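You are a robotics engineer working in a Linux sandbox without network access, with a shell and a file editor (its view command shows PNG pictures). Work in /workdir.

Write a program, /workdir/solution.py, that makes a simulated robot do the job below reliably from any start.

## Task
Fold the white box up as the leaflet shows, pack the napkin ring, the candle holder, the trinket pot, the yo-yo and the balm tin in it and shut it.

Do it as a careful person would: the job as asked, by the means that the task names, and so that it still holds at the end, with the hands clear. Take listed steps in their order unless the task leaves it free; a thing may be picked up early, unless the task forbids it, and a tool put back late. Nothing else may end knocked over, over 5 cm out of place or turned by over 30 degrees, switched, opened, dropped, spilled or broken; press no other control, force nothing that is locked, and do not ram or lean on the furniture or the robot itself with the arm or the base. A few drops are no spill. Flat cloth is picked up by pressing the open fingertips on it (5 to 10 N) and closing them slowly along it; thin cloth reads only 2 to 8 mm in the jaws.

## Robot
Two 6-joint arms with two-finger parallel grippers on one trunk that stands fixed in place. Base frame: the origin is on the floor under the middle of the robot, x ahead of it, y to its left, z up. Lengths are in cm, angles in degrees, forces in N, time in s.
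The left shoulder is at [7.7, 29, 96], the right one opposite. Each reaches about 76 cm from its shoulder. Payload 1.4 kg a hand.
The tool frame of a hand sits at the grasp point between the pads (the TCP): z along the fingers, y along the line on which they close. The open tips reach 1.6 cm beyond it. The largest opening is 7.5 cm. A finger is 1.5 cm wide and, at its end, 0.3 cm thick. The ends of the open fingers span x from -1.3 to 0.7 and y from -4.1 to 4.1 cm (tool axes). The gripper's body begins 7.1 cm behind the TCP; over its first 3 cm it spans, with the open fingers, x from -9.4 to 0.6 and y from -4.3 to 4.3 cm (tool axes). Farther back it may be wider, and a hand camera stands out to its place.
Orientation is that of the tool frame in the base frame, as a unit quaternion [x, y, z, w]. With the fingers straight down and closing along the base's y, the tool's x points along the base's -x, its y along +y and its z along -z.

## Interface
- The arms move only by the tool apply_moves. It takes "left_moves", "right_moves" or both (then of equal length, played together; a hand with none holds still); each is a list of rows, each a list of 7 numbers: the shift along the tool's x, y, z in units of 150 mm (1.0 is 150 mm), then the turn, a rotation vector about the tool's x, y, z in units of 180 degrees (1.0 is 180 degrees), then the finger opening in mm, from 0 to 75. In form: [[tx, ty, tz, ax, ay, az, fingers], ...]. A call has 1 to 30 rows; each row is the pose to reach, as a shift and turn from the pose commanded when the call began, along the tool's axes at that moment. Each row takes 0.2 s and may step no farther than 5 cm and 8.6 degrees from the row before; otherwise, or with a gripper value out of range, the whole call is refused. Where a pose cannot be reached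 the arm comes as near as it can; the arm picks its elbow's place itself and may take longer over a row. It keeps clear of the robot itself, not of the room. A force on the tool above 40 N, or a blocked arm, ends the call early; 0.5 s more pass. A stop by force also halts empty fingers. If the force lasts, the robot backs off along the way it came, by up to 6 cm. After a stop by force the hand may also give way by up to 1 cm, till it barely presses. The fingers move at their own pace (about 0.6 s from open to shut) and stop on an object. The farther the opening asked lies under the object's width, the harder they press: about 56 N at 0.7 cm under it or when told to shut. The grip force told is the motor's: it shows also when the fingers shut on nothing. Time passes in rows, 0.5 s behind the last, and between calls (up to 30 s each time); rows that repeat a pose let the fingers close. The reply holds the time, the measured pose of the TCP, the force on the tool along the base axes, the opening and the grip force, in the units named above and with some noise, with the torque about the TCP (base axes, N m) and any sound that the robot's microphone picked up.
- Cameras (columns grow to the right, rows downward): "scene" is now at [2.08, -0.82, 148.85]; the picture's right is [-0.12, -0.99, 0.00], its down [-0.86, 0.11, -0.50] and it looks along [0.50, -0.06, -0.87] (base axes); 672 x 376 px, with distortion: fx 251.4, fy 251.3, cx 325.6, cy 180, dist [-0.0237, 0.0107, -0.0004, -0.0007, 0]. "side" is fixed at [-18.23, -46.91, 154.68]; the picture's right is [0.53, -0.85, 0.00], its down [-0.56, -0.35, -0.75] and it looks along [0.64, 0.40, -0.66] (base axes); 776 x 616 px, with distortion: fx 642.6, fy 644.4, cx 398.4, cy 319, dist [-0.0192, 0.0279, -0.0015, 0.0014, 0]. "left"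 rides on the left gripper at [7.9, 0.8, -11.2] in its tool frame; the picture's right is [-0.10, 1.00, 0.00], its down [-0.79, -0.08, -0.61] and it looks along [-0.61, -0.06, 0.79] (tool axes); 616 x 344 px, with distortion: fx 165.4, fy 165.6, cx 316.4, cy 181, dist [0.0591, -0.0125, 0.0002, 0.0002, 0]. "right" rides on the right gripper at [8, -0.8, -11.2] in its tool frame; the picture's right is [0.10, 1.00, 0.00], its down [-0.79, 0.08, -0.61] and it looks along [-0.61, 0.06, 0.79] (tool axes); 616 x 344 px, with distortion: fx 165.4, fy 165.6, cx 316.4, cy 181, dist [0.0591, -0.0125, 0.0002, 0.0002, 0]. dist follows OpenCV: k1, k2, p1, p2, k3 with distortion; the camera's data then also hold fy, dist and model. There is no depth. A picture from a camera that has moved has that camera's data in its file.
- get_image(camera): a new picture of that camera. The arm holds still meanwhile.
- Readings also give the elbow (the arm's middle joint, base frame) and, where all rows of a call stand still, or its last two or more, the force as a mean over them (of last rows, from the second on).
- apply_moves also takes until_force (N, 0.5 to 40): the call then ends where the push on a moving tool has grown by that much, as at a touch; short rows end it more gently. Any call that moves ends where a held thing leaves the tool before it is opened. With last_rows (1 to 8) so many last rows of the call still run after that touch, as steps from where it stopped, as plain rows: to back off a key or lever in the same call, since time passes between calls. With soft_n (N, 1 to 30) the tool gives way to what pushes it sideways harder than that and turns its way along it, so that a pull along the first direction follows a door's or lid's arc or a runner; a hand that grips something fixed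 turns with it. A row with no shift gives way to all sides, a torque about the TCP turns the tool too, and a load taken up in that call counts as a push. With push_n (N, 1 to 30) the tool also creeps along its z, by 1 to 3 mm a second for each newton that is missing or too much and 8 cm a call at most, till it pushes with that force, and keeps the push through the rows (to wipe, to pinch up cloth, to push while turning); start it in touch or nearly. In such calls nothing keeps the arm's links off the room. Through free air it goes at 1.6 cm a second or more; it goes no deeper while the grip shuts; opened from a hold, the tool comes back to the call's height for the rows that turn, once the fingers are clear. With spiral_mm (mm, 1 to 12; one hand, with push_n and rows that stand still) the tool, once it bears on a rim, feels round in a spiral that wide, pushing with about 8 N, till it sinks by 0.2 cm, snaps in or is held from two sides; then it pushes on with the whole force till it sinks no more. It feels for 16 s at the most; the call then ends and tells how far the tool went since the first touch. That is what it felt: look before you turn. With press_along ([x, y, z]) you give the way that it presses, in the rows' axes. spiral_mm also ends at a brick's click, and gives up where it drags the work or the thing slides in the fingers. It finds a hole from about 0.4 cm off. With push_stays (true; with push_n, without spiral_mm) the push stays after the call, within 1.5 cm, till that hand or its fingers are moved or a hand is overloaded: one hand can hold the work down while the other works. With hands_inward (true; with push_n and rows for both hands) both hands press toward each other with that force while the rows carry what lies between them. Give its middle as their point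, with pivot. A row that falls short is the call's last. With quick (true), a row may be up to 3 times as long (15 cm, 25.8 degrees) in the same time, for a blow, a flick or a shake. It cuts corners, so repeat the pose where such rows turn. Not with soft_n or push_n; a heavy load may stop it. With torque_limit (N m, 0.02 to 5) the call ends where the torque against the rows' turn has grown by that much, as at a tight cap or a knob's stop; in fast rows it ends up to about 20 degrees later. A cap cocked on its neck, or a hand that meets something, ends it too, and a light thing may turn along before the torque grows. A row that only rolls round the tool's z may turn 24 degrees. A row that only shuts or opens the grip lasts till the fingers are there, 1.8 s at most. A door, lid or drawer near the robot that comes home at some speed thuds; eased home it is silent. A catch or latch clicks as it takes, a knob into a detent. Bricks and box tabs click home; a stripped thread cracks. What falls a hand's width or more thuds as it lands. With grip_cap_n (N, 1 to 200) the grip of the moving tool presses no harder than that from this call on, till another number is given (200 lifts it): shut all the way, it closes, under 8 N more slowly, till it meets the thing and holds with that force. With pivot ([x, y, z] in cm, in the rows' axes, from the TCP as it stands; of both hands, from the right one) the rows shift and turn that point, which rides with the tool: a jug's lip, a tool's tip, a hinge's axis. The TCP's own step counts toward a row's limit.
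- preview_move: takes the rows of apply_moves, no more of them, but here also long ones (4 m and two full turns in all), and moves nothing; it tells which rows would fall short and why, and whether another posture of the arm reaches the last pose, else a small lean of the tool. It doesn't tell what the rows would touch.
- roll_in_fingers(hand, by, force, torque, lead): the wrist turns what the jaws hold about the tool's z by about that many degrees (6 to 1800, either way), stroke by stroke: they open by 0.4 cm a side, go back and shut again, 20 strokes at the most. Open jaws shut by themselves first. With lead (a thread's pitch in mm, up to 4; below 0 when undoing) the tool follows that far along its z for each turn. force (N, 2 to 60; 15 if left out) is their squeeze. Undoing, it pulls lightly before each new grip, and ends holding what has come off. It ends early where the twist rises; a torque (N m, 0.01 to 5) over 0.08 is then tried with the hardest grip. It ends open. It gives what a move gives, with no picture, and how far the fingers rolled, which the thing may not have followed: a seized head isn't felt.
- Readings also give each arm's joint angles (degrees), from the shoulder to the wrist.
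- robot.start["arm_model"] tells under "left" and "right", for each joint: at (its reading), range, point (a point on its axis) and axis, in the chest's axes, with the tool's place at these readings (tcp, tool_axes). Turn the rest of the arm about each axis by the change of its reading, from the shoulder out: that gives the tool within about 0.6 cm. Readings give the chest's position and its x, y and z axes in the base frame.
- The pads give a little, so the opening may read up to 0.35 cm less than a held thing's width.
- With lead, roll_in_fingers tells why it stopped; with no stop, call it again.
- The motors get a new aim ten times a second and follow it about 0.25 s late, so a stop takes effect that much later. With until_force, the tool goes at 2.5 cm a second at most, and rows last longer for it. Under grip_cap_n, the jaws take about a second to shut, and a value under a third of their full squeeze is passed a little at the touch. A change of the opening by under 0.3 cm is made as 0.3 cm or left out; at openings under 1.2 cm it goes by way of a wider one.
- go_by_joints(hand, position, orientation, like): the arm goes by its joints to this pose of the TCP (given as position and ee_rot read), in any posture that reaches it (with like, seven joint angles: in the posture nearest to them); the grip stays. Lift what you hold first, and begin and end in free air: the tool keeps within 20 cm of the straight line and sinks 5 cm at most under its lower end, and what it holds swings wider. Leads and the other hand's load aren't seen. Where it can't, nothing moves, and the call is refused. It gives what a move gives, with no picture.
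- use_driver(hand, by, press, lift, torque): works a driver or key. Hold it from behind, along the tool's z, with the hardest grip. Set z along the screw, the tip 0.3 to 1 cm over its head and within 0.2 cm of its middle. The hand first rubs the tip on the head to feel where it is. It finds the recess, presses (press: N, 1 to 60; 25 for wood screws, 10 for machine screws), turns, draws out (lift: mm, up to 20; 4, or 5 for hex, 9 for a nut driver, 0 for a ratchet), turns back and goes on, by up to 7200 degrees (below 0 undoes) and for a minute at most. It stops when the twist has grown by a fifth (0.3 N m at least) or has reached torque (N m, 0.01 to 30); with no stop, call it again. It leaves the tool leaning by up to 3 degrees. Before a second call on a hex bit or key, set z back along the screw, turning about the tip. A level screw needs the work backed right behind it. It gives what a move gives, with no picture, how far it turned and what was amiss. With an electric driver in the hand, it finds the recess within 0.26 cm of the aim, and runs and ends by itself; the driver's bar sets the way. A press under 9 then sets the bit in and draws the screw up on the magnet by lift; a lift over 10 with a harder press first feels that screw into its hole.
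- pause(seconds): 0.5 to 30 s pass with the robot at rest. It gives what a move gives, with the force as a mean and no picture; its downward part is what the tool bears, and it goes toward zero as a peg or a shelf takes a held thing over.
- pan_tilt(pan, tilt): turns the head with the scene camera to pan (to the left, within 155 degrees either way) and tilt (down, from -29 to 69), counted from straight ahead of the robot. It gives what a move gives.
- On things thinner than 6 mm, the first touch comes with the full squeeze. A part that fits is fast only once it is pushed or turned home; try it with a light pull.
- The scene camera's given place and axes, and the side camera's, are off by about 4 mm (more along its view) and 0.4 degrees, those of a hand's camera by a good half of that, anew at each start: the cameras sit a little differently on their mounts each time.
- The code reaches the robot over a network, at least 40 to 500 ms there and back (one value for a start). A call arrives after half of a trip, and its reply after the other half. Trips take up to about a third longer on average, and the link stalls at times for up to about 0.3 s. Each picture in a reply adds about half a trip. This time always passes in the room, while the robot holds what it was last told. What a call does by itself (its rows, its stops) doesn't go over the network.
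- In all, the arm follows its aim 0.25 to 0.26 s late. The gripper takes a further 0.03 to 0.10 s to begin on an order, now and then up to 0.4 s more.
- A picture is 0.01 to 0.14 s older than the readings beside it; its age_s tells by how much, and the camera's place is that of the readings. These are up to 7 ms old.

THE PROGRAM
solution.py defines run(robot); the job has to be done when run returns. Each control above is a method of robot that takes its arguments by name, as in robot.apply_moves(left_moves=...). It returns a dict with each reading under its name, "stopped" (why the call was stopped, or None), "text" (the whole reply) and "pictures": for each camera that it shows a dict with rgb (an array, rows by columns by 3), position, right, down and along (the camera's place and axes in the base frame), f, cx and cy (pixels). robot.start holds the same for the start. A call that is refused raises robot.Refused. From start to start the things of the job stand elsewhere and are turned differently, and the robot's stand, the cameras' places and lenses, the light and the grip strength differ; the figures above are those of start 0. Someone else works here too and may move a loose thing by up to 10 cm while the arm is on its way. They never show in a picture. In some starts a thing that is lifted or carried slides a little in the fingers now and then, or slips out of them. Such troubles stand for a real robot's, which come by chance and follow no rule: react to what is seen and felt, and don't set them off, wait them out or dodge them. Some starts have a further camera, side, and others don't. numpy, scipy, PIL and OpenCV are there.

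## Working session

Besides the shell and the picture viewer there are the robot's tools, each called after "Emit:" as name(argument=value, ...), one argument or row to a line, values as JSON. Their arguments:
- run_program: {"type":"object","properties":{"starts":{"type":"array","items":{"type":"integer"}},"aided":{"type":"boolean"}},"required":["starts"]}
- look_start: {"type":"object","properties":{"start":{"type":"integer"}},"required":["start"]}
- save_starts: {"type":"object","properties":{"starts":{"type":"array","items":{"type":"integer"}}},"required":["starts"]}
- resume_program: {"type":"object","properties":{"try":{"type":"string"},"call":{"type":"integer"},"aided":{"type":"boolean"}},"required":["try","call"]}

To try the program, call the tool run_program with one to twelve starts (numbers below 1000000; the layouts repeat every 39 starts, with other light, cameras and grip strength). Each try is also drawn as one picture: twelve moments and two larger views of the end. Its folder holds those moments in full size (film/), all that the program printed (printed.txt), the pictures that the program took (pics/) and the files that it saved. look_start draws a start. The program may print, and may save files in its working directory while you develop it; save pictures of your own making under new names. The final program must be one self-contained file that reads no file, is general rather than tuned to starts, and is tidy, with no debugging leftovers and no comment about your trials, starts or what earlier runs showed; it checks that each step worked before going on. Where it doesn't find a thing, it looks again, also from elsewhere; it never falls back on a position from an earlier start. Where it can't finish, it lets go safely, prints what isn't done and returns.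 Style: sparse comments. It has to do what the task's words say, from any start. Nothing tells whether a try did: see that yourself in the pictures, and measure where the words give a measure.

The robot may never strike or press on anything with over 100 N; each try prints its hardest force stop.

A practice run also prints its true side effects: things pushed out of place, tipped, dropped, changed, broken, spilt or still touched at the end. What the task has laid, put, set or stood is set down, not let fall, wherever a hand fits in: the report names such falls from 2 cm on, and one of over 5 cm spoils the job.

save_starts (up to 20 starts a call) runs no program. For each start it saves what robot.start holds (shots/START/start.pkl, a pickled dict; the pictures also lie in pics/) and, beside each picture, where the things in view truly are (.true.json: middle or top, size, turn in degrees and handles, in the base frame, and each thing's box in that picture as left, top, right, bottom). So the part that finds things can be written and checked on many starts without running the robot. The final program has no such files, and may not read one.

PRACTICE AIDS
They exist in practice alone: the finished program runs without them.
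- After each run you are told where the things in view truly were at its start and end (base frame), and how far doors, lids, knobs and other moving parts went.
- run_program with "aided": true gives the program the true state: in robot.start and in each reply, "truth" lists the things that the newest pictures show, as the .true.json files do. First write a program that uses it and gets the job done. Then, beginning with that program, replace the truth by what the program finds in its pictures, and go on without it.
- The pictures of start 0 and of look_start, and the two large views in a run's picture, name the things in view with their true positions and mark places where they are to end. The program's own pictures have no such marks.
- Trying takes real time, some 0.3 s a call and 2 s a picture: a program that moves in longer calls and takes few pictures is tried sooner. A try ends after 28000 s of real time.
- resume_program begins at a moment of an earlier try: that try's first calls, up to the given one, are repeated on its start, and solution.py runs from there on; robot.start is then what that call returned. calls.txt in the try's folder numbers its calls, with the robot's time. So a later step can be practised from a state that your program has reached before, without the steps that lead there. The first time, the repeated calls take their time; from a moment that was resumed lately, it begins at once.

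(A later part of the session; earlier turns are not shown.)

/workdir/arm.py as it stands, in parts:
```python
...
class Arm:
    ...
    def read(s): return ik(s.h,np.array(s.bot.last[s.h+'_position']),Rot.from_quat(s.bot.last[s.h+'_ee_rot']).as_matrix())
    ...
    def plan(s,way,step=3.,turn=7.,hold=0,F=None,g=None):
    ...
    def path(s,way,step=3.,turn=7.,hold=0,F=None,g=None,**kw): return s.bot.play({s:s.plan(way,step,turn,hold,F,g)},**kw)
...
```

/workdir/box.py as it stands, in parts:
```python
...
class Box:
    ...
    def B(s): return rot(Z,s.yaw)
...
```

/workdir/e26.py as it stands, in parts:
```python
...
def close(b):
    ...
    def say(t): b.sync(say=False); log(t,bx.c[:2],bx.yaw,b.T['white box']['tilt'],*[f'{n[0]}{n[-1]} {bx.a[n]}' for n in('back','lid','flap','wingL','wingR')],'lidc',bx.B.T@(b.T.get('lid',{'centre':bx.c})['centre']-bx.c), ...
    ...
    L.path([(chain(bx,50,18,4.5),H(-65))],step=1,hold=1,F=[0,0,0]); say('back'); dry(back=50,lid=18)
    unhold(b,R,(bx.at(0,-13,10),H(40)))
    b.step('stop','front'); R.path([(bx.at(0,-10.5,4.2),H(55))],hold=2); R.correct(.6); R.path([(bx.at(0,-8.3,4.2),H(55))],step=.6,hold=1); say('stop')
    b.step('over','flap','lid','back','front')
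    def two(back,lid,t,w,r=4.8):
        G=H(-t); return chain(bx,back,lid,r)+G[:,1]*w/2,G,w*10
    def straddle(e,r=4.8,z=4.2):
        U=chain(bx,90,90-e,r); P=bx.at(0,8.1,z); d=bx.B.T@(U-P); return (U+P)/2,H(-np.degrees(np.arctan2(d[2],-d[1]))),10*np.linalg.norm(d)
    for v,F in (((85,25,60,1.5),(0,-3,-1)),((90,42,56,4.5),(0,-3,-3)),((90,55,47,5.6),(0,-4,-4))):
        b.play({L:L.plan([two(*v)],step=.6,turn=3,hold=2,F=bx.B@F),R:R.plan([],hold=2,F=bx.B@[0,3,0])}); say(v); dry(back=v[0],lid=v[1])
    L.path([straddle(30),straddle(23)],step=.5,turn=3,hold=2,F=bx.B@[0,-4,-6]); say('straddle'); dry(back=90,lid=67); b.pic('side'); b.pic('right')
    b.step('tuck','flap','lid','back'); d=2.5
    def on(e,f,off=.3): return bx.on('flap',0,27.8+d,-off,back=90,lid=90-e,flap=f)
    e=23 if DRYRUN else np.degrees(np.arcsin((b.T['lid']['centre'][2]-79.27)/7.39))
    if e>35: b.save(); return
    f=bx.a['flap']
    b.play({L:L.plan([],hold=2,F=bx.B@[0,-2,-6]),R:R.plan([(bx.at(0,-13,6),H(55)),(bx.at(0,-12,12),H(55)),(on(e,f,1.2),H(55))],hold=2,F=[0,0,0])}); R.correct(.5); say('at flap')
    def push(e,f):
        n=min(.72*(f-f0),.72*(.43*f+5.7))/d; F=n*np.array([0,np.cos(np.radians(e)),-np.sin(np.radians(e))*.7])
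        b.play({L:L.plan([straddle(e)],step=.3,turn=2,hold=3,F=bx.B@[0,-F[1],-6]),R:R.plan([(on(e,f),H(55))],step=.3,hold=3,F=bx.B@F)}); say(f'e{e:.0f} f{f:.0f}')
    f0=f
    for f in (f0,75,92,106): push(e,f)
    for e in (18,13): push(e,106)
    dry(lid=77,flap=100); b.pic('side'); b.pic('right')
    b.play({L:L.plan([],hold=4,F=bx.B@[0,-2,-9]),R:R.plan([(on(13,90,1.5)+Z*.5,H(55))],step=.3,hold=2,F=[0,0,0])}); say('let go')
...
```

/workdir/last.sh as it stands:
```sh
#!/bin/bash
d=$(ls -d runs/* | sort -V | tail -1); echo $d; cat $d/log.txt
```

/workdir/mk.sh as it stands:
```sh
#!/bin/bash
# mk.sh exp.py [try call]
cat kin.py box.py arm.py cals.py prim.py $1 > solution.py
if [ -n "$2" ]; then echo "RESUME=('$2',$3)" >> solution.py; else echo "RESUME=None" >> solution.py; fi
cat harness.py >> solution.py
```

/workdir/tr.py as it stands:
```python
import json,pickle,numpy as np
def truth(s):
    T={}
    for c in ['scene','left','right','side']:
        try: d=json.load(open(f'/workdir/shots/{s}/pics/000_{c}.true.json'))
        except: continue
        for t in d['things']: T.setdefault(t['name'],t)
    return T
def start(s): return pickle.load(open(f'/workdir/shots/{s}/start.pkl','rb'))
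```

```bash
cd /workdir && cat arm.py kin.py box.py harness.py
```

```text
import pickle, time, builtins
np.set_printoptions(precision=2,suppress=True,linewidth=170)
LOG=open('log.txt','w')
def log(*a): builtins.print(*a,file=LOG,flush=True)
TIP=np.array([0,0,1.6])
LAG=np.array([.05,.22,.22,.5,.4,.4])
STIFF=np.array([350,350,350,35,20,20.])
def between(a,b,t):
    return a[0]+(b[0]-a[0])*t, a[1]@Rot.from_rotvec(Rot.from_matrix(a[1].T@b[1]).as_rotvec()*t).as_matrix()
def angle(A,B): return np.degrees(Rot.from_matrix(A.T@B).magnitude())
class Arm:
    def __init__(s,bot,h,cal):
        s.bot=bot; s.h=h; s.off=np.array(cal[:6]); s.shift=np.array(cal[6:9]); s.cmd=s.read(); s.lead=np.zeros(6); s.trim=np.zeros(6)
        s.g=min(75.,10*bot.last[h+'_width']); s.aim=s.pose(); s.q=s.joints(*s.aim); s.F=np.zeros(3); s.at=TIP; s.restore=None
    def read(s): return ik(s.h,np.array(s.bot.last[s.h+'_position']),Rot.from_quat(s.bot.last[s.h+'_ee_rot']).as_matrix())
    def pose(s,q=None):
        p,R=fk(s.h,(s.read() if q is None else q)+s.off); return p+R@TIP+s.shift,R
    def joints(s,p,R):
        q=ik(s.h,p-R@TIP-s.shift,R)
        if q is None or min((q-s.off-LIM[:,0]).min(),(LIM[:,1]-q+s.off).min())<0: log('UNREACHABLE',s.h,p,q); s.bot.save(); raise RuntimeError('unreachable')
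        return q-s.off
    def plan(s,way,step=3.,turn=7.,hold=0,F=None,g=None):
        poses=[]; a=s.aim; G=[]
        if g is not None: s.g=g
        for b in way:
            if len(b)>2: s.g=b[2]
            b=(np.array(b[0],float),b[1])
            n=int(max(1,np.ceil(np.linalg.norm(b[0]-a[0])/step),np.ceil(angle(a[1],b[1])/turn)))
            poses+=[between(a,b,k/n) for k in range(1,n+1)]; a=b; G+=[s.g]*n
        poses+=[a]*hold; G+=[s.g]*hold; s.aim=a; rows=[]; F0=s.F; s.F=F0 if F is None else np.array(F,float)
        for k,p in enumerate(poses):
            q=s.joints(*p); s.lead=np.clip(s.lead+(q-s.q)*3,-LAG,LAG); s.q=q
            f=F0+(s.F-F0)*min(1,(k+1)/max(1,len(poses)-hold/2))
            rows.append(np.r_[q+s.lead+s.trim+(np.degrees(jacobian(s.h,q).T@np.r_[f,np.cross(p[1]@s.at/100,f)]/STIFF) if f.any() else 0),G[k],q])
        return rows
    def path(s,way,step=3.,turn=7.,hold=0,F=None,g=None,**kw): return s.bot.play({s:s.plan(way,step,turn,hold,F,g)},**kw)
    def correct(s,k=.7): s.trim=s.trim+k*np.clip(s.q-s.read(),-3,3)
    def go(s,p=None,R=None,**kw): return s.path([(s.aim[0] if p is None else p,s.aim[1] if R is None else R)],**kw)
    def show(s,tag='',o=0):
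        p,R=s.pose(); c,C=s.aim
        log(f"{s.bot.last['time_s']:6.1f} {tag} {s.h} aim",c-o,'err',p-c,'dq',s.read()-s.q,'F',s.bot.last[s.h+'_wrist_force'],'w',s.bot.last[s.h+'_width'],s.bot.last[s.h+'_finger_force'])
class Bot:
    def __init__(s,robot,cal):
        s.r=robot; s.last=robot.start; s.rec=[]; s.T={}; s.note(robot.start); s.n=0; s.tag=''; s.touch=(); globals()['BOT']=s; t=s.T['white box']; s.box=Box(t['centre'],t['yaw'])
        s.L,s.R=Arm(s,'left',cal['left']),Arm(s,'right',cal['right'])
    def note(s,r):
        for t in r.get('truth',[]): s.T[t['name'].replace('white box ','')]=t
    def pic(s,c,tag=''):
        r=s.r.get_image(camera=c); s.note(r); p=r['pictures'][c]; s.n+=1
        s.rec.append(dict(tag=tag,cam=c,pic=p,read={k:v for k,v in s.last.items() if k not in('pictures','text','truth')},truth=r.get('truth')))
        return p
    def save(s): pickle.dump(s.rec,open('log.pkl','wb'))
    def play(s,plans,**kw):
        n=max(map(len,plans.values()))
        plans={a:r+r[-1:]*(n-len(r)) for a,r in plans.items()}
        i=0
        while i<n:
            for a in (s.L,s.R):
                if a not in plans and a.restore is not None: plans[a]=[a.restore]*n
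                a.restore=None
            arg={}; s.chunk={a.h:qs[i:i+30] for a,qs in plans.items()}
            for a,qs in plans.items():
                p0,R0=fk(a.h,a.cmd); P=[fk(a.h,q[:6]) for q in qs[i:i+30]]; a.cmd=qs[i:i+30][-1][:6]
                arg[a.h+'_moves']=np.array([[*(R0.T@(p-p0)/15),*(Rot.from_matrix(R0.T@R).as_rotvec()/np.pi),q[6]] for (p,R),q in zip(P,qs[i:])]).tolist()
            s.last=s.r.apply_moves(**arg,**kw); s.note(s.last); s.n+=1
            for a in plans: s.rec.append(dict(tag='move',cam=None,h=a.h,cmd=a.cmd,read={k:v for k,v in s.last.items() if k not in('pictures','text','truth')}))
            odd={k:v for k,v in s.last.items() if not k.startswith(('left_','right_','chest','head','time','text','truth','pictures','stop','arm_model')) and 'allow a turn' not in k and v}
            if odd or s.last['stopped']: log('  !!',odd,s.last['stopped'])
            if any('out of reach' in k for k in odd): s.save(); raise RuntimeError('short')
            was=i; i+=30
            for a,qs in plans.items(): a.row=qs[min(i,n)-1]
            if s.last['stopped']:
                for a in (s.L,s.R):
                    a.cmd=a.read()
                    if a not in plans and a.F.any(): a.restore=a.row
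                if 'left the tool' in s.last['stopped']: i=was+max(1,int(s.last['stopped'].split('row ')[1].split()[0])-1); continue
                for a in plans: a.q=a.read(); a.aim=a.pose()
                break
        return s.last
    def wait(s,t): s.last=s.r.pause(seconds=t); s.note(s.last); s.n+=1
    def step(s,tag,*touch): s.tag=tag; s.touch=touch; log('==',tag,f'#{s.n}')
    def sync(s,tag='',cam=None,say=True,**dry):
        if cam: s.pic(cam,tag)
        if 'DRY' in globals(): s.box.a.update(dry); return
        t=s.T['white box']; s.box.c[:2]=t['centre'][:2]; s.box.yaw=t['yaw']
        for n,k in TRUE.items(): s.box.a[n]=s.T.get(k,{}).get('now',0)
        if say: log('   ',f'#{s.n}',tag,t['centre'],t['yaw'],'tilt',t['tilt'],' '.join(f'{k}={v:.0f}' for k,v in s.box.a.items() if abs(v)>.5))
    def now(s,n): return s.T.get(TRUE[n],{}).get('now',0)
def give(A,d):
    J=jacobian(A.h,A.q).T@np.r_[d,np.cross(A.aim[1]@A.at/100,d)]; return 100*np.sum(J*J/STIFF)
import numpy as np
from scipy.spatial.transform import Rotation as Rot
SIDE={'left':1,'right':-1}
LIM=np.array([[-148,173],[-88,118],[2,175],[-88,88],[2,178],[-118,118.]])
def rot(axis,deg): 
    a=np.asarray(axis,float); return Rot.from_rotvec(a/np.linalg.norm(a)*np.radians(deg)).as_matrix()
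def unit(v): v=np.asarray(v,float); return v/np.linalg.norm(v)
X,Y,Z=np.eye(3)
T0=np.array([[0,0,1.],[0,1,0],[-1,0,0]])
def fk(h,q,all=False):
    s=SIDE[h]; R=rot(Z,-s*q[0]); p=np.array([6,30.*s,96])+R@[2,0,0]; P=[p]
    R=R@rot(Y,q[1]); p=p+R@[0,0,26.4];P.append(p)
    R=R@rot(Y,q[2]-90); p=p+R@[24.5,0,6];P.append(p)
    R=R@rot(Y,q[3]); p=p+R@[7.4,0,0];P.append(p)
    R=R@rot(Z,s*(q[4]-90))@rot(X,-s*q[5]); p=p+R@[16.63,0,-4.4]
    return (p,R@T0,P) if all else (p,R@T0)
def ik(h,p,R):
    s=SIDE[h]; w=p-R@[4.4,0,16.63]-[6,30*s,96]
    a=np.arctan2(w[1],w[0]); M=rot(Z,-np.degrees(a))@R@T0.T
    q5=np.degrees(np.arcsin(np.clip(M[1,0],-1,1))); pit=np.arctan2(-M[2,0],M[0,0]); q6=np.degrees(np.arctan2(-M[1,2],M[1,1]))
    r=np.hypot(w[0],w[1])-2-7.4*np.cos(pit); z=w[2]+7.4*np.sin(pit); d=np.hypot(r,z); L=np.hypot(24.5,6)
    c=(26.4**2+d*d-L*L)/(2*26.4*d)
    if abs(c)>1: return None
    q2=np.arctan2(r,z)-np.arccos(c)
    f=np.arctan2(26.4*np.cos(q2)-z,r-26.4*np.sin(q2))+np.arctan2(6,24.5)
    return np.array([-s*np.degrees(a),np.degrees(q2),np.degrees(f-q2)+90,np.degrees(pit-f),90+s*q5,-s*q6])
def margin(h,p,R):
    q=ik(h,np.asarray(p,float),R)
    return -99 if q is None else min((q-LIM[:,0]).min(),(LIM[:,1]-q).min())
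def frame(z,y):
    z=unit(z); y=unit(np.asarray(y,float)-z*np.dot(y,z)); return np.c_[np.cross(y,z),y,z]
def down(yaw=0.): return rot(Z,yaw)@np.diag([-1.,1,-1])
def jacobian(h,q):
    p,R=fk(h,q); J=[]
    for d in np.eye(6)*.01:
        a,A=fk(h,q+d); J.append(np.r_[(a-p)/100,Rot.from_matrix(A@R.T).as_rotvec()]/np.radians(.01))
    return np.array(J).T
CARD=.3
def whole(half): return half+[(-x,y) for x,y in half[::-1]]
def build_panels():
    P={'floor':(None,(0,0),X,whole([(7.65,-7.9),(7.65,7.9)])),
       'front':('floor',(0,-7.9),-X,whole([(7.75,-13.02),(7.75,-7.9)])),
       'rim':('front',(0,-13.02),-X,whole([(7.4,-13.69),(7.4,-13.02)])),
       'inner':('rim',(0,-13.69),-X,whole([(2.4,-18.75),(2.6,-19.03),(5.75,-19.03),(5.95,-18.75),(7.15,-18.75),(7.4,-13.69)])),
       'back':('floor',(0,7.9),X,whole([(7.65,7.9),(7.65,13.02)])),
       'lid':('back',(0,13.02),X,whole([(7.2,13.02),(7.2,27.8)])),
       'flap':('lid',(0,27.8),X,whole([(6.85,27.8),(5.6,32.05)]))}
    for s,n in((-1,'L'),(1,'R')):
        m=lambda pts:[(s*x,y) for x,y in pts][::s]
        P['side'+n]=('floor',(s*7.65,0),-s*Y,m([(7.65,-7.57),(12.77,-7.57),(12.77,7.57),(7.65,7.57)]))
        P['fear'+n]=('side'+n,(0,-7.57),-X,m([(7.95,-13.65),(11.6,-13.65),(12.6,-11.7),(12.6,-7.57),(7.95,-7.57)]))
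        P['bear'+n]=('side'+n,(0,7.57),X,m([(7.95,7.57),(12.6,7.57),(12.6,11.5),(11.6,13.45),(7.95,13.45)]))
        P['wing'+n]=('lid',(s*7.2,0),-s*Y,m([(7.2,13.7),(8.3,14.1),(9.6,15.1),(10.7,16.6),(11.5,18.2),(11.5,25.5),(7.2,27.2)]))
    return P
PANELS=build_panels()
TRUE={'front':'front wall','rim':'wall top','inner':'inner wall','back':'back wall','lid':'lid','flap':'lid flap','sideL':'left side','sideR':'right side','fearL':'left front ear','fearR':'right front ear','bearL':'left back ear','bearR':'right back ear','wingL':'left lid wing','wingR':'right lid wing'}
class Box:
    def __init__(s,c,yaw): s.c=np.array([c[0],c[1],74.]); s.yaw=yaw; s.a={n:0. for n in PANELS}
    @property
    def B(s): return rot(Z,s.yaw)
    def at(s,x,y,z=0.): return s.c+s.B@[x,y,z]
    def frames(s,**a):
        a={**s.a,**a}; F={}
        for n,(par,p,ax,_) in PANELS.items():
            if par is None: F[n]=(s.B,s.c+Z*CARD/2); continue
            R,t=F[par]; A=rot(ax,a[n]); p=np.array([*p,0.]); F[n]=(R@A,t+R@(p-A@p))
        return F
    def on(s,n,x,y,z=0.,**a):
        R,t=s.frames(**a)[n]; return t+R@[x,y,z]
class Tape:
    """dev only: records replies, and replays the first ones of an earlier try"""
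    def __init__(s,robot):
        s.r=robot; s.Refused=robot.Refused; s.tape=[]; s.old=[]
        if RESUME: s.old=pickle.load(open(f'/workdir/runs/{RESUME[0]}/tape.pkl','rb'))[:RESUME[1]+1]
        s.start=s.old[0][2] if s.old else robot.start; s.tape.append(('start',{},s.start))
    def __getattr__(s,name):
        def call(**kw):
            n=len(s.tape)
            if n<len(s.old):
                assert s.old[n][0]==name,(n,name,s.old[n][0]); r=s.old[n][2]
                for k,v in kw.items():
                    if k.endswith('moves') and (np.shape(v)!=np.shape(s.old[n][1].get(k)) or abs(np.array(v)-s.old[n][1][k]).max()>.004): log('REPLAY DIFFERS',n)
            else: r=getattr(s.r,name)(**kw)
            s.tape.append((name,kw,r)); return r
        return call
_run=run
def run(robot):
    t=Tape(robot)
    try: _run(t)
    except Exception:
        import traceback; log(traceback.format_exc()); print('CRASH')
    pickle.dump(t.tape,open('tape.pkl','wb'))
```

```bash
cd /workdir && ./last.sh | tail -60; ls runs/048*/ runs/048*/pics runs/048*/film; cat col.py dry.py
```

```text
== unhold #73
== hold #75
 627.2 holds right aim [-4.  16.5  0.3] err [-1.24 -0.31 -0.13] dq [ 0.8  -1.43  3.13 -1.42 -0.37 -0.19] F [-1.9, -6.6, 25.1] w 0.0 39.9
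== sweep wingR #78
  39 est 36 > 35.6 f 6.1+0.0 lag 0.05 dz -0.08 k 4.3 F [-4.1, -0.7, 2.6] [38.8 -1.5] 0.0
  52 est 46 > 45.8 f 8.0+0.0 lag 0.23 dz -0.18 k 4.4 F [-1.5, 0.0, 1.5] [38.8 -1.5] 0.0
  65 est 56 > 55.8 f 8.0+0.0 lag 0.43 dz -0.18 k 4.5 F [-2.0, -0.9, 0.7] [38.8 -1.5] 0.0
  78 est 71 > 70.1 f 8.0+0.0 lag 0.37 dz 0.08 k 4.6 F [10.8, 0.0, 2.2] [38.8 -1.5] 0.0
  91 est 90 > 91.0 f 8.1+0.0 lag -0.09 dz -0.08 k 4.6 F [8.3, 0.6, -0.9] [38.8 -1.5] 0.0
  104 est 108 > 110.5 f 9.1+0.0 lag -0.36 dz -0.06 k 4.8 F [8.0, 0.4, 0.3] [38.8 -1.5] 0.0
  117 est 122 > 124.6 f 9.9+0.0 lag -0.41 dz -0.13 k 5.3 F [8.1, 0.1, -0.5] [38.8 -1.5] 0.0
  130 est 134 > 137.4 f 10.6+0.0 lag -0.30 dz -0.25 k 6.4 F [7.8, -1.6, 0.2] [38.8 -1.4] 0.0
  143 est 148 > 150.9 f 11.3+0.0 lag -0.23 dz -0.41 k 8.1 F [0.2, -0.2, 1.1] [38.8 -1.4] 0.0
  156 est 160 > 162.7 f 12.1+0.0 lag -0.15 dz -0.39 k 10.4 F [5.0, 0.8, 1.7] [38.8 -1.4] 0.0
  169 est 171 > 172.0 f 12.8+0.0 lag -0.03 dz -0.34 k 12.7 F [5.8, 0.2, 7.8] [38.8 -1.4] 0.0
    #93 swept [38.8, -1.4, 74.2] 0.0 tilt 0 front=90 rim=81 inner=98 flap=19 sideL=89 bearL=87 wingL=93 sideR=90 fearR=90 bearR=88 wingR=94
== sweep flap #95
  32 est 35 > 32.2 f 6.1+0.0 lag -0.27 dz -0.04 k 5.0 F [3.1, 4.6, -2.5] [38.8 -1.4] 0.0
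  45 est 49 > 47.5 f 8.0+0.0 lag -0.39 dz 0.11 k 5.1 F [3.4, 4.5, -2.5] [38.8 -1.4] 0.0
  58 est 63 > 61.5 f 8.0+0.0 lag -0.49 dz 0.12 k 5.1 F [1.1, 5.2, 0.7] [38.8 -1.4] 0.0
  71 est 78 > 77.0 f 8.0+0.0 lag -0.68 dz 0.09 k 5.2 F [3.7, 3.7, -3.0] [38.8 -1.4] 0.0
  84 est 92 > 92.2 f 8.0+0.0 lag -0.70 dz -0.01 k 5.2 F [3.3, 5.2, -1.8] [38.8 -1.4] 0.0
  97 est 107 > 107.6 f 8.6+0.0 lag -0.74 dz -0.02 k 5.6 F [4.1, 3.3, -1.7] [38.8 -1.4] 0.0
    #105 swept [38.8, -1.4, 74.2] 0.0 tilt 0 front=90 rim=81 inner=98 flap=54 sideL=89 bearL=87 wingL=93 sideR=90 fearR=90 bearR=88 wingR=94
== unhold #106
== hold #108
 683.3 holds right aim [0.  0.3 2.7] err [-1.   -0.16 -0.25] dq [ 0.22 -0.5   1.73 -0.48 -0.84 -0.48] F [-4.3, -3.7, 18.5] w 0.0 39.7
== raise #111
pinched [38.8 -1.4] 0.0 0 bk 0.1 ld -0.0 fp 54.0 wL 92.6 wR 93.7 lidc [ 0.1 20.4  0.2] L [-0.09 29.31  1.95] [-3.2, -0.9, 1.1] R [-0.95  0.23  2.44] [-2.3, -2.0, 16.3]
0.26 13.6
lifted [38.9 -1.4] -1.0 0 bk 52.8 ld -0.0 fp 51.7 wL 92.6 wR 93.7 lidc [-0.36 20.4   0.2 ] L [-0.13 15.9  19.68] [-1.5, 5.5, -1.1] R [-0.99  0.25  2.46] [-1.7, -2.0, 14.9]
left it [38.9 -1.4] -1.0 0 bk 15.9 ld 1.7 fp 54.2 wL 92.6 wR 93.7 lidc [-0.13 19.1   5.8 ] L [ 0.35 25.2  17.11] [0.2, 0.5, -2.5] R [-0.95  0.28  2.47] [-1.3, -1.4, 14.8]
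under [38.9 -1.4] -1.0 0 bk 15.9 ld 3.2 fp 54.0 wL 92.6 wR 93.7 lidc [-0.12 18.3   7.2 ] L [-0.14 21.19  8.62] [-0.6, 0.5, -1.5] R [-0.9   0.31  2.49] [-1.7, -1.9, 14.0]
b [38.9 -1.4] -1.0 0 bk 70.4 ld 8.6 fp 54.0 wL 92.5 wR 93.7 lidc [-0.09 11.1  12.2 ] L [-0.25 10.99 10.34] [4.5, 2.7, -3.0] R [-0.9   0.34  2.47] [-2.5, -1.8, 13.6]
c [38.9 -1.4] -1.0 0 bk 90.5 ld 11.5 fp 54.0 wL 92.5 wR 93.7 lidc [-0.01  6.4  12.5 ] L [-0.41  7.28  9.15] [2.1, 3.4, -1.8] R [-0.88  0.35  2.47] [-0.2, -1.1, 14.1]
back [38.9 -1.4] -1.0 0 bk 57.7 ld 2.2 fp 54.0 wL 92.5 wR 93.7 lidc [-0.05 14.4  10.9 ] L [ 0.08 13.2   7.83] [-4.1, -1.0, 1.5] R [-0.87  0.35  2.48] [-0.9, -0.6, 13.8]
== unhold #126
== stop #128
stop [38.9 -1.4] -1.0 0 bk 57.7 ld 2.2 fp 54.0 wL 92.5 wR 93.7 lidc [-0.05 14.4  10.9 ] L [-0.01 13.21  7.91] [-2.5, -0.4, 1.0] R [-0.3  -8.26  4.4 ] [3.4, -1.1, -3.5]
== over #130
(85, 25, 60, 1.5) [38.8 -1.3] 0.0 0 bk 90.5 ld 16.5 fp 54.0 wL 92.5 wR 93.7 lidc [ 0.   5.7 12.3] L [0.08 7.13 9.01] [-1.1, 3.2, 0.4] R [-0.27 -8.21  4.41] [-1.2, -2.5, -1.0]
(90, 42, 56, 4.5) [38.8 -1.5] 0.0 0 bk 90.8 ld 31.7 fp 54.0 wL 92.5 wR 93.7 lidc [ 0.   3.8 11.5] L [-0.36  6.17  7.8 ] [-1.1, 9.9, 12.5] R [-0.19 -8.17  4.27] [2.0, -4.3, -2.2]
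(90, 55, 47, 5.6) [38.8 -1.6] 0.0 0 bk 90.7 ld 75.0 fp 53.9 wL 92.5 wR 93.7 lidc [0.  0.7 7.1] L [-0.3   5.33  7.67] [0.4, 8.5, 14.1] R [-0.17 -8.11  4.22] [1.9, -4.0, -1.7]
straddle [38.8 -1.6] 0.0 0 bk 90.7 ld 75.1 fp 53.7 wL 92.5 wR 93.7 lidc [0.  0.6 7.1] L [-0.3   4.83  7.11] [-0.6, 7.5, 18.7] R [-0.14 -8.12  4.18] [1.7, -3.9, -2.2]
== tuck #136
at flap [38.8 -1.7] 0.0 0 bk 90.7 ld 84.6 fp 45.6 wL 92.5 wR 93.7 lidc [0.  0.5 5.9] L [-0.28  4.94  6.98] [0.6, 2.8, 18.1] R [-0.37 -8.89  8.45] [0.8, -0.8, 2.3]
e14 f54 [38.8 -1.8] 0.0 0 bk 90.7 ld 84.7 fp 44.9 wL 92.5 wR 93.7 lidc [0.  0.5 5.8] L [-0.3   4.73  6.59] [-1.2, 3.5, 21.3] R [-0.16 -8.46  7.74] [-0.3, -1.2, 2.9]
e14 f75 [38.8 -1.8] 0.0 0 bk 90.7 ld 84.7 fp 44.9 wL 92.5 wR 93.7 lidc [0.  0.4 5.8] L [-0.3   4.59  6.58] [0.5, 7.1, 22.6] R [-0.21 -7.75  6.97] [0.8, -0.6, -0.2]
e14 f92 [38.8 -1.9] 0.0 0 bk 90.7 ld 84.6 fp 44.9 wL 92.5 wR 93.7 lidc [0.  0.4 5.8] L [-0.33  4.51  6.65] [-0.6, 7.8, 21.6] R [-0.25 -6.7   6.85] [-3.1, 0.5, 1.6]
e14 f106 [38.8 -2. ] 0.0 0 bk 90.8 ld 84.6 fp 44.9 wL 92.5 wR 93.7 lidc [0.  0.4 5.8] L [-0.39  4.42  6.73] [-1.3, 10.1, 19.3] R [-0.37 -5.87  6.81] [1.8, -1.6, -0.2]
e18 f106 [38.6 -2.7] 0.0 0 bk 90.7 ld 84.7 fp 44.8 wL 92.5 wR 93.7 lidc [0.  0.4 5.8] L [-0.24  4.66  7.  ] [1.4, 4.9, 12.5] R [-0.07 -5.19  7.73] [0.0, -0.1, -2.4]
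e13 f106 [38.5 -3.6] -1.0 0 bk 90.7 ld 84.7 fp 44.7 wL 92.5 wR 93.7 lidc [-0.01  0.5   5.8 ] L [-0.3   4.55  6.8 ] [3.3, 5.8, 16.5] R [-0.2  -4.94  6.89] [-0.1, 1.4, 2.7]
let go [38.5 -3.6] -1.0 0 bk 90.6 ld 84.8 fp 44.5 wL 92.5 wR 93.7 lidc [-0.01  0.4   5.8 ] L [-0.29  4.82  6.58] [3.3, 0.3, 20.6] R [-0.25 -8.39  7.3 ] [3.3, 0.9, -2.9]
down [38.5 -3.7] -1.0 0 bk 90.6 ld 84.9 fp 44.0 wL 92.5 wR 92.3 lidc [-0.01  0.5   5.8 ] L [-0.5   4.79  5.63] [1.4, 1.7, 27.4] R [  0.07 -10.86  11.25] [1.8, 1.5, -2.7]
== press #148
pressed [38.5 -3.7] -1.0 0 bk 89.1 ld 90.5 fp -30.4 wL 92.5 wR 92.3 lidc [-0.01  0.6   5.3 ] L [-0.51  4.92  5.55] [1.0, 1.7, 27.6] R [-0.34 -5.57  5.27] [-0.5, 0.6, 10.2]
L off [38.5 -3.7] -1.0 0 bk 88.7 ld 92.5 fp -33.2 wL 92.4 wR 92.3 lidc [-0.01  0.7   5.2 ] L [-0.1  15.92 13.49] [2.3, -1.4, -1.2] R [-0.26 -5.52  5.19] [-1.0, 0.7, 9.4]
R off [38.5 -3.8] 0.0 0 bk 49.7 ld 53.9 fp -1.6 wL 92.3 wR 92.3 lidc [ 0.1  9.4 11.2] L [-0.04 16.02 13.61] [2.2, -1.3, -1.9] R [  0.4  -15.11  13.98] [-0.2, -0.4, -2.6]
3s [38.5 -3.8] 0.0 0 bk 49.7 ld 53.9 fp -1.6 wL 92.3 wR 92.3 lidc [ 0.1  9.4 11.2] L [-0.04 16.01 13.63] [3.0, -0.3, -1.0] R [  0.02 -15.15  14.07] [1.4, 0.0, -2.4]
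13s [38.5 -3.8] 0.0 0 bk 49.7 ld 53.9 fp -1.6 wL 92.3 wR 92.3 lidc [ 0.1  9.4 11.2] L [-0.04 16.02 13.69] [1.3, -0.5, -0.3] R [  0.07 -15.13  14.15] [1.3, -0.5, -0.4]
runs/048_start28/:
calls.txt
film
film.png
log.pkl
log.txt
pics
printed.txt
solution.py
tape.pkl

runs/048_start28/film:
00_476s.png
01_503s.png
02_530s.png
03_558s.png
04_588s.png
05_620s.png
06_620s.png
07_653s.png
08_690s.png
09_729s.png
10_768s.png
11_787s.png

runs/048_start28/pics:
417_side.json
417_side.png
418_left.json
418_left.png
430_side.json
430_side.png
431_right.json
431_right.png
439_side.json
439_side.png
440_right.json
440_right.png
454_side.json
454_side.png
# offline clearance check (dev only)
import numpy as np
from scipy.spatial import cKDTree
exec(open('/workdir/kin.py').read()); exec(open('/workdir/box.py').read())
def grid(*r,k=.7): return np.stack(np.meshgrid(*[np.linspace(a,b,max(2,int(np.ceil((b-a)/k))+1)) for a,b in r]),-1).reshape(-1,len(r))
def shell(*r,k=1.):
    P=grid(*r,k=k); r=np.array(r); return P[(np.isclose(P,r[:,0])|np.isclose(P,r[:,1])).any(1)]
def finger():
    P=[]
    for h in np.arange(0,8.8,.5):
        t=np.interp(h,[0,2.2,7.1],[.3,.9,2.7]); P+=[[x,y,1.6-h] for x in np.arange(.7,max(-9.1,-.55-1.2*h),-.6) for y in(0,t)]
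    return np.array(P)
FING=finger(); BODY=shell((-9.4,.6),(-4.3,4.3),(-10.1,-7.1))
def tube(a,b,r):
    a,b=np.array(a,float),np.array(b,float); d=unit(b-a); u=unit(np.cross(d,[.3,.5,.8])); v=np.cross(d,u)
    return np.array([a+d*t+r*(u*np.cos(f)+v*np.sin(f)) for t in np.arange(0,np.linalg.norm(b-a)+.5,1.5) for f in np.arange(0,6.28,.52)])
MOTOR=tube((-4.4,0,-10),(-4.4,0,-20),3.3)
SELF=[(0,.8,.3,5),(1,8.2,7.1,2.9),(2,1.5,.5,3),(3,-3.5,-5.8,6.7),(3,8.8,-12,1),(0,-23.8,1.6,9.3),(0,-5.5,-.7,4),(1,5.8,6.7,3.1),(2,-4.5,-2.4,3.6)]; SPH={}
SR=np.array([v[3] for v in SELF]); SK=np.array([v[0]==3 for v in SELF])
def hand(h,p,R,w,q):
    s=SIDE[h]; cam=np.r_[shell((-1.5,1.5),(-1.5,1.5),(-1.5,1.5))+[8.4,.8*s,-12],tube((0,0,-14),(8,.8*s,-12.5),.6)]
    F=FING+[0,w/2,0]; P=fk(h,q,True)[2]
    parts={'fing':np.r_[F,F*[1,-1,1]],'body':np.r_[BODY,MOTOR],'cam':cam}
    parts={k:v@R.T+p for k,v in parts.items()}; off=p-fk(h,q)[0]
    A=rot(Z,-s*q[0])@rot(Y,q[1]+q[2]-90); W=A@rot(Y,q[3]); V=W@rot(Z,s*(q[4]-90))
    parts['arm']=np.r_[tube(P[2],P[3],3.3),tube(P[1],P[2],3.5),tube(P[3],P[3]+W[:,2]*9,3)]+off
    F=[(A,P[2]+off),(W,P[2]+off),(V,P[3]+off),(R,p)]; SPH[h]=np.array([F[k][1]+F[k][0]@[x,0,z] for k,x,z,r in SELF])
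    return parts
def inside(poly,pts):
    poly=np.array(poly); r=np.zeros(len(pts),bool)
    for a,b in zip(poly,np.roll(poly,-1,0)):
        if a[1]!=b[1]: r^=((a[1]>pts[:,1])!=(b[1]>pts[:,1]))&(pts[:,0]<a[0]+(pts[:,1]-a[1])*(b[0]-a[0])/(b[1]-a[1]))
    return r
PP={}
for n,v in PANELS.items():
    p=np.array(v[3]); g=grid(*zip(p.min(0)+.01,p.max(0)-.01),k=.5); g=g[inside(p,g)]; PP[n]=np.c_[g,0*g[:,0]]
def check(H,box,ignore,out,moving):
    def note(k,d,what): 
        if d<out.get(k,(9,))[0]: out[k]=(round(float(d),1),what)
    A={h:np.concatenate(list(H[h].values())) for h in H}
    if np.linalg.norm(H['left']['fing'][0]-H['right']['fing'][0])<45:
        t=cKDTree(A['right'])
        for k,P in H['left'].items(): note('hands',t.query(P,distance_upper_bound=9)[0].min(),'L'+k)
    note('self',(np.linalg.norm(SPH['left'][:,None]-SPH['right'][None],axis=2)-SR[:,None]-SR[None]+50*(SK[:,None]&SK[None])).min(),'')
    F=box.frames(); T={n:cKDTree(PP[n]@F[n][0].T+F[n][1]) for n in PANELS if n not in ignore and abs(F[n][0][2,2])<.99 or n not in ignore and (PP[n][0]@F[n][0].T+F[n][1])[2]>75}
    for h in moving:
        for k,P in H[h].items():
            d=np.maximum(0,np.c_[P[:,0]-17.3,abs(P[:,1])-45.5,abs(P[:,2]-86.5)-3]); note('plat',np.linalg.norm(d,axis=1).min(),h[0]+k)
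            if k!='fing': note('table',P[:,2].min()-74,h[0]+k)
            for n,t in T.items(): note('box',t.query(P,distance_upper_bound=4)[0].min()-.15,h[0]+k+'/'+n)
import sys,pickle,os,copy,numpy as np
from scipy.spatial.transform import Rotation as Rot
import tr,col
s=int(sys.argv[1]); src=open('solution.py').read(); ONLY=sys.argv[2] if len(sys.argv)>2 else None
OUT={}
class Fake:
    class Refused(Exception): pass
    def __init__(f):
        f.start=tr.start(s); f.start['truth']=list(tr.truth(s).values())
        if os.environ.get('FROM'):
            n,c=os.environ['FROM'].split(':'); f.start=pickle.load(open(f'/workdir/runs/{n}/tape.pkl','rb'))[int(c)][2]
        f.now=dict(f.start); f.now.pop('truth',0); f.pics=tr.start(s)['pictures']
    def apply_moves(f,**kw):
        r=dict(f.now); r['stopped']=None; b=G['BOT']; P={}
        for h in('left','right'):
            rows=kw.get(h+'_moves'); R=Rot.from_quat(r[h+'_ee_rot']); p=np.array(r[h+'_position'])
            if not rows: P[h]=None; continue
            assert len(rows)<=30
            A=np.array([[0]*7]+rows); assert np.linalg.norm(np.diff(A[:,:3],axis=0),axis=1).max()*15<=5,'step'
            Q=Rot.from_rotvec(A[:,3:6]*np.pi); assert np.degrees((Q[:-1].inv()*Q[1:]).magnitude()).max()<=8.6,'turn'
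            P[h]=[(p+R.apply(a[:3]*15),(R*q).as_matrix(),a[6]/10) for a,q in zip(A[1:],Q[1:])]
            r[h+'_position']=list(P[h][-1][0]); r[h+'_ee_rot']=list((R*Q[-1]).as_quat()); r[h+'_width']=A[-1,6]/10; n=len(rows)
        if ONLY is not None and b.tag.startswith(tuple(ONLY.split(','))):
            o=OUT.setdefault(b.tag,{})
            for i in range(n-1,-1,-2):
                H={}
                for a in(b.L,b.R):
                    q,w=(b.chunk[a.h][i][7:],b.chunk[a.h][i][6]/10) if P[a.h] else (a.q,a.g/10)
                    m=min((q-col.LIM[:,0]).min(),(col.LIM[:,1]-q).min())
                    if P[a.h] and m<o.get('lim',(99,))[0]: o['lim']=(round(float(m)),a.h[0]+str(np.minimum(q-col.LIM[:,0],col.LIM[:,1]-q).argmin()+1))
                    p,R=col.fk(a.h,q+a.off); H[a.h]=col.hand(a.h,p+a.shift,R,w,q+a.off)
                col.check(H,b.box,b.touch,o,[h for h in P if P[h]])
        r['time_s']+=n*.2+.8; f.now=r; return r
    def get_image(f,camera): return dict(f.now,pictures={camera:f.pics.get(camera)})
    def pause(f,seconds): return f.now
    def pan_tilt(f,**k): return f.now
os.makedirs('/tmp/dry',exist_ok=True); os.chdir('/tmp/dry'); G={'DRY':1}; exec(compile(src,'/workdir/solution.py','exec'),G); G['RESUME']=None; f=Fake(); G['run'](f)
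t=open('log.txt').read()
for k,o in OUT.items(): print(f'{k:14}',' '.join(f'{a} {d}({w})' for a,(d,w) in o.items() if d<(12 if a=='lim' else 3)))
print('dry ok, t=',round(f.now['time_s'])) if 'Traceback' not in t else print('\n'.join(l for l in t.splitlines() if '^^' not in l and '~~' not in l and 'def ' not in l)[-1000:])
```

View /workdir/runs/048_start28/pics/430_side.png

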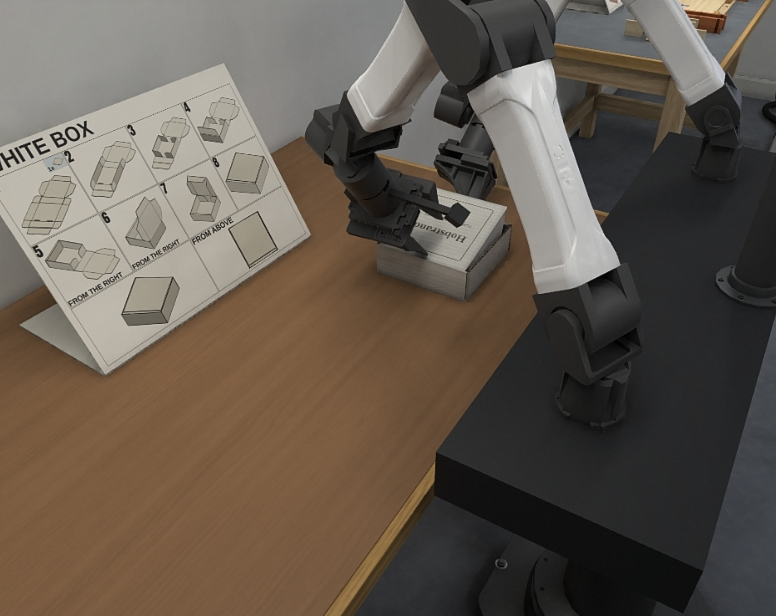

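View /workdir/runs/048_start28/pics/431_right.png

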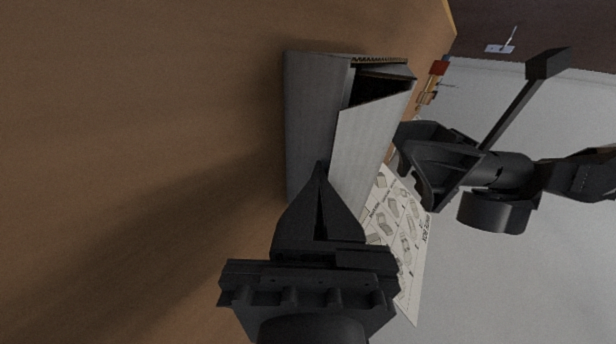

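```bash
cd /workdir && python3 - <<'E'
s=open('e26.py').read()
s=s.replace("for v,F in (((85,25,60,1.5),(0,-3,-1)),((90,42,56,4.5),(0,-3,-3)),((90,55,47,5.6),(0,-4,-4))):",
"L.path([two(50,14,65,w) for w in (1.5,3,4.5,6)],step=.5,hold=1); say('opened')\n    for v,F in (((85,25,60,6.6),(0,-3,-1)),((90,42,56,6.6),(0,-3,-2)),((90,55,47,6.),(0,-3,-3))):")
s=s.replace("F=bx.B@[0,-4,-6]); say('straddle')","F=bx.B@[0,-4,-4]); say('straddle')")
s=s.replace("L.plan([],hold=2,F=bx.B@[0,-2,-6])","L.plan([],hold=2,F=bx.B@[0,-1,-4])")
open('e26.py','w').write(s)
E
./mk.sh e26.py 047_start28 121 && FROM=047_start28:0 python3 dry.py 28 'over,tuck,press'
```

```text
over           box -0.1(lfing/wingR)
tuck           box 0.5(rfing/inner)
press          box 1.1(lfing/bearL)
dry ok, t= 751
```

Emit:
resume_program(
  try="047_start28",
  call=355,
  aided=true,
)

```text
start 28: the program ran to its end; ended at 789 s after 38 calls; force stops 0; side effects: none; picture: runs/049_start28/film.png
truly, at the start (base frame, cm): white box middle [40.3, 21.9, 74.1], turned 8.0 degrees; napkin ring middle [40.8, -13.0, 75.0], turned -77.0 degrees; white box inside top [40.3, 22.1, 74.3], turned 8.0 degrees; candle holder middle [39.6, -25.4, 75.0], turned 97.0 degrees; trinket pot middle [32.2, -9.9, 75.1], turned 38.0 degrees; yo-yo middle [55.7, -17.6, 75.1], turned -125.0 degrees; balm tin middle [47.3, -5.2, 74.9], turned -77.0 degrees; white box left front ear middle [31.6, 10.2, 74.1], turned to -0.0 degrees (shut 90.0, open 0.0); white box left side middle [30.2, 20.6, 74.1], turned to -0.0 degrees (shut 90.0, open 0.0); white box front wall middle [41.7, 11.6, 74.1], turned to -0.0 degrees (shut 90.0, open 0.0); white box wall top middle [42.1, 8.7, 74.1], turned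 to -0.0 degrees (shut 90.0, open 0.0); white box inner wall middle [42.5, 5.9, 74.1], turned to -0.0 degrees (shut 90.0, open 0.0); white box left back ear middle [28.8, 30.9, 74.1], turned to 0.0 degrees (shut 90.0, open 0.0); white box back wall middle [38.9, 32.3, 74.1], turned to -0.0 degrees (shut 90.0, open 0.0); white box right front ear middle [51.8, 12.9, 74.1], turned to -0.0 degrees (shut 90.0, open 0.0); white box right side middle [50.4, 23.3, 74.1], turned to -0.0 degrees (shut 90.0, open 0.0)
truly, at the end (base frame, cm): white box middle [38.6, -0.8, 74.1], turned -1.0 degrees; napkin ring middle [34.5, -4.6, 75.3], turned -20.0 degrees; white box inside top [38.7, -0.6, 74.3], turned -1.0 degrees; candle holder middle [42.8, -4.2, 75.3], turned 177.0 degrees; trinket pot middle [38.8, -0.2, 75.4], turned 89.0 degrees; yo-yo middle [35.0, 3.8, 75.4], turned -49.0 degrees; balm tin middle [42.8, 3.9, 75.2], turned -18.0 degrees; white box lid middle [38.8, 8.9, 85.3], turned to 53.2 degrees (shut 90.0, open 0.0); white box lid flap middle [38.8, 6.9, 94.5], turned to -1.3 degrees (shut 90.0, open 0.0); white box left lid wing middle [31.6, 7.0, 85.2], turned to 91.6 degrees (shut 90.0, open 0.0); white box right lid wing middle [45.9, 6.8, 85.2], turned to 92.6 degrees (shut 90.0, open 0.0); white box wall top middle [38.5, -8.4, 79.3], turned to 79.5 degrees (shut 90.0, open 0.0); white box front wall middle [38.5, -8.7, 76.7], turned to 89.5 degrees (shut 90.0, open 0.0); white box back wall middle [38.8, 8.8, 76.1], turned to 49.3 degrees (shut 90.0, open 0.0); white box inner wall middle [38.5, -8.0, 76.9], turned to 99.6 degrees (shut 90.0, open 0.0); white box left front ear middle [33.8, -8.3, 76.7], turned to 89.6 degrees (shut 90.0, open 0.0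)
truly, parts that move: white box left front ear turns from 90 (shut) to 0 (open) degrees: -0 at the start, -0 to 90.6 on the way, 89.6 at the end; white box left side turns from 90 (shut) to 0 (open) degrees: -0 at the start, -0 to 89.2 on the way, 89.2 at the end; white box front wall turns from 90 (shut) to 0 (open) degrees: -0 at the start, -0 to 90.4 on the way, 89.5 at the end; white box wall top turns from 90 (shut) to 0 (open) degrees: -0 at the start, -0 to 80.5 on the way, 79.5 at the end; white box inner wall turns from 90 (shut) to 0 (open) degrees: -0 at the start, -0 to 99.6 on the way, 99.6 at the end; white box left back ear turns from 90 (shut) to 0 (open) degrees: 0 at the start, 0 to 92.5 on the way, 88.2 at the end; white box back wall turns from 90 (shut) to 0 (open) degrees: -0 at the start, -0 to 90.6 on the way, 49.3 at the end; white box right front ear turns from 90 (shut) to 0 (open) degrees: -0 at the start, -0 to -0 on the way, -0 at the end
```

```bash
cd /workdir && ./last.sh | tail -26
```

```text
back [38.9 -1.4] -1.0 0 bk 57.7 ld 2.2 fp 54.0 wL 92.5 wR 93.7 lidc [-0.05 14.4  10.9 ] L [ 0.06 13.22  7.85] [-4.0, -1.2, 1.5] R [-0.87  0.35  2.48] [-0.9, -0.6, 13.8]
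== unhold #126
== stop #128
stop [38.9 -1.4] -1.0 0 bk 57.7 ld 2.2 fp 53.8 wL 92.5 wR 93.7 lidc [-0.05 14.4  10.9 ] L [-0.01 13.23  7.93] [-2.8, -1.0, 1.9] R [-0.19 -8.22  4.51] [3.4, -1.1, -3.2]
== over #130
opened [38.9 -1.4] -1.0 0 bk 58.0 ld 2.1 fp 53.8 wL 92.5 wR 93.7 lidc [-0.15 14.3  10.9 ] L [-0.2  14.8   5.47] [-3.7, -1.5, 3.1] R [-0.17 -8.22  4.49] [2.8, -1.5, -3.1]
(85, 25, 60, 6.6) [38.9 -1.3] -1.0 0 bk 90.5 ld 15.8 fp 53.8 wL 92.5 wR 93.7 lidc [-0.1  5.8 12.4] L [-0.25  8.49  6.71] [3.2, 3.2, -2.8] R [-0.16 -8.21  4.54] [-1.8, -3.0, -0.2]
(90, 42, 56, 6.6) [38.9 -1.3] -1.0 0 bk 90.5 ld 43.6 fp 53.8 wL 92.5 wR 93.7 lidc [-0.05  2.6  10.6 ] L [-0.27  6.67  5.94] [-1.6, 3.7, -0.6] R [-0.15 -8.21  4.55] [-0.4, -2.0, -0.2]
(90, 55, 47, 6.0) [39.  -1.4] -1.0 0 bk 90.5 ld 57.1 fp 53.7 wL 92.5 wR 93.7 lidc [-0.03  1.6   9.2 ] L [-0.27  6.2   5.7 ] [-0.2, 3.2, -1.6] R [-0.24 -8.11  4.55] [-0.7, -1.7, -0.8]
straddle [39.  -1.4] -1.0 0 bk 90.5 ld 70.5 fp 53.7 wL 92.5 wR 93.7 lidc [-0.02  0.9   7.7 ] L [-0.24  5.71  5.41] [-0.8, 2.4, -0.2] R [-0.23 -8.11  4.56] [0.2, -2.8, -1.3]
== tuck #137
at flap [39.  -1.4] -1.0 0 bk 90.5 ld 69.4 fp 53.7 wL 92.5 wR 93.7 lidc [-0.02  0.9   7.8 ] L [-0.22  5.84  5.44] [-3.9, 2.3, 2.7] R [-0.33 -8.69  9.99] [-4.1, 0.2, 1.4]
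e19 f54 [39.  -1.4] -1.0 0 bk 89.7 ld 76.8 fp 53.7 wL 92.5 wR 93.7 lidc [-0.01  0.7   7.  ] L [-0.29  5.94  5.02] [1.9, -1.2, 2.2] R [-0.07 -8.29  9.14] [-0.7, -0.2, 2.0]
e19 f75 [39.  -1.4] -1.0 0 bk 90.5 ld 75.3 fp 53.7 wL 92.5 wR 93.7 lidc [-0.01  0.7   7.1 ] L [-0.33  5.8   5.14] [2.4, 0.9, 2.3] R [-0.1  -7.4   8.52] [-3.7, -0.6, 2.0]
e19 f92 [38.9 -1.4] -1.0 0 bk 87.9 ld 78.5 fp 67.5 wL 92.5 wR 93.7 lidc [0.08 0.9  7.  ] L [-0.24  5.63  5.22] [-1.6, 4.4, 2.8] R [-0.08 -6.82  8.12] [-1.5, -4.7, 3.5]
e19 f106 [38.9 -1.3] -1.0 0 bk 86.4 ld 81.1 fp 69.8 wL 92.3 wR 93.7 lidc [-0.02  1.    6.8 ] L [-0.31  5.6   5.21] [4.7, 6.3, 1.7] R [-0.2  -6.56  7.85] [-1.8, -12.6, 3.5]
e18 f106 [38.8 -1. ] -1.0 0 bk 86.5 ld 81.9 fp 67.5 wL 92.1 wR 93.7 lidc [-0.02  1.    6.7 ] L [-0.33  5.56  5.13] [-3.7, 10.1, 0.1] R [-0.23 -6.67  7.57] [0.0, -9.6, 5.4]
e13 f106 [38.7 -0.6] -1.0 0 bk 86.9 ld 86.0 fp 52.5 wL 91.6 wR 93.7 lidc [-0.02  0.9   6.2 ] L [-0.34  5.56  4.9 ] [-0.8, 11.4, 3.8] R [-0.27 -6.96  6.55] [-3.6, -13.6, 9.5]
let go [38.7 -0.5] -1.0 0 bk 88.1 ld 85.9 fp 48.8 wL 91.6 wR 93.7 lidc [-0.01  0.7   6.  ] L [-0.34  5.67  4.76] [2.3, 1.0, 4.9] R [-0.14 -8.53  7.41] [0.6, 0.6, -2.2]
down [38.7 -0.6] -1.0 0 bk 90.6 ld 86.7 fp 25.4 wL 91.6 wR 92.6 lidc [-0.01  0.4   5.6 ] L [-0.38  5.72  4.67] [0.2, 5.9, 16.2] R [  0.08 -10.92  11.34] [-0.4, 0.6, -2.5]
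== press #149
pressed [38.6 -0.7] -1.0 0 bk 90.0 ld 89.2 fp -27.6 wL 91.6 wR 92.6 lidc [-0.01  0.5   5.3 ] L [-0.28  5.83  4.56] [0.8, 3.3, 13.3] R [-0.17 -5.37  5.32] [0.2, 0.3, 10.1]
L off [38.6 -0.7] -1.0 0 bk 89.7 ld 90.5 fp -31.3 wL 91.6 wR 92.6 lidc [-0.01  0.6   5.3 ] L [ 0.07 16.38 13.75] [0.7, -0.6, -2.5] R [-0.13 -5.35  5.27] [0.1, 0.8, 9.2]
R off [38.6 -0.8] -1.0 0 bk 49.3 ld 53.2 fp -1.3 wL 91.6 wR 92.6 lidc [ 0.03  9.7  11.3 ] L [-0.16 16.51 13.85] [1.0, 0.1, -2.2] R [  0.45 -14.97  14.06] [0.6, 0.5, -2.2]
3s [38.6 -0.8] -1.0 0 bk 49.3 ld 53.2 fp -1.3 wL 91.6 wR 92.6 lidc [ 0.03  9.7  11.3 ] L [-0.16 16.51 13.88] [1.9, 0.0, -0.4] R [  0.22 -15.04  14.17] [0.2, 0.6, -1.5]
13s [38.6 -0.8] -1.0 0 bk 49.3 ld 53.2 fp -1.3 wL 91.6 wR 92.6 lidc [ 0.03  9.7  11.3 ] L [-0.13 16.48 13.94] [1.1, -0.5, -1.8] R [  0.27 -15.02  14.24] [0.6, 0.0, -1.2]
```

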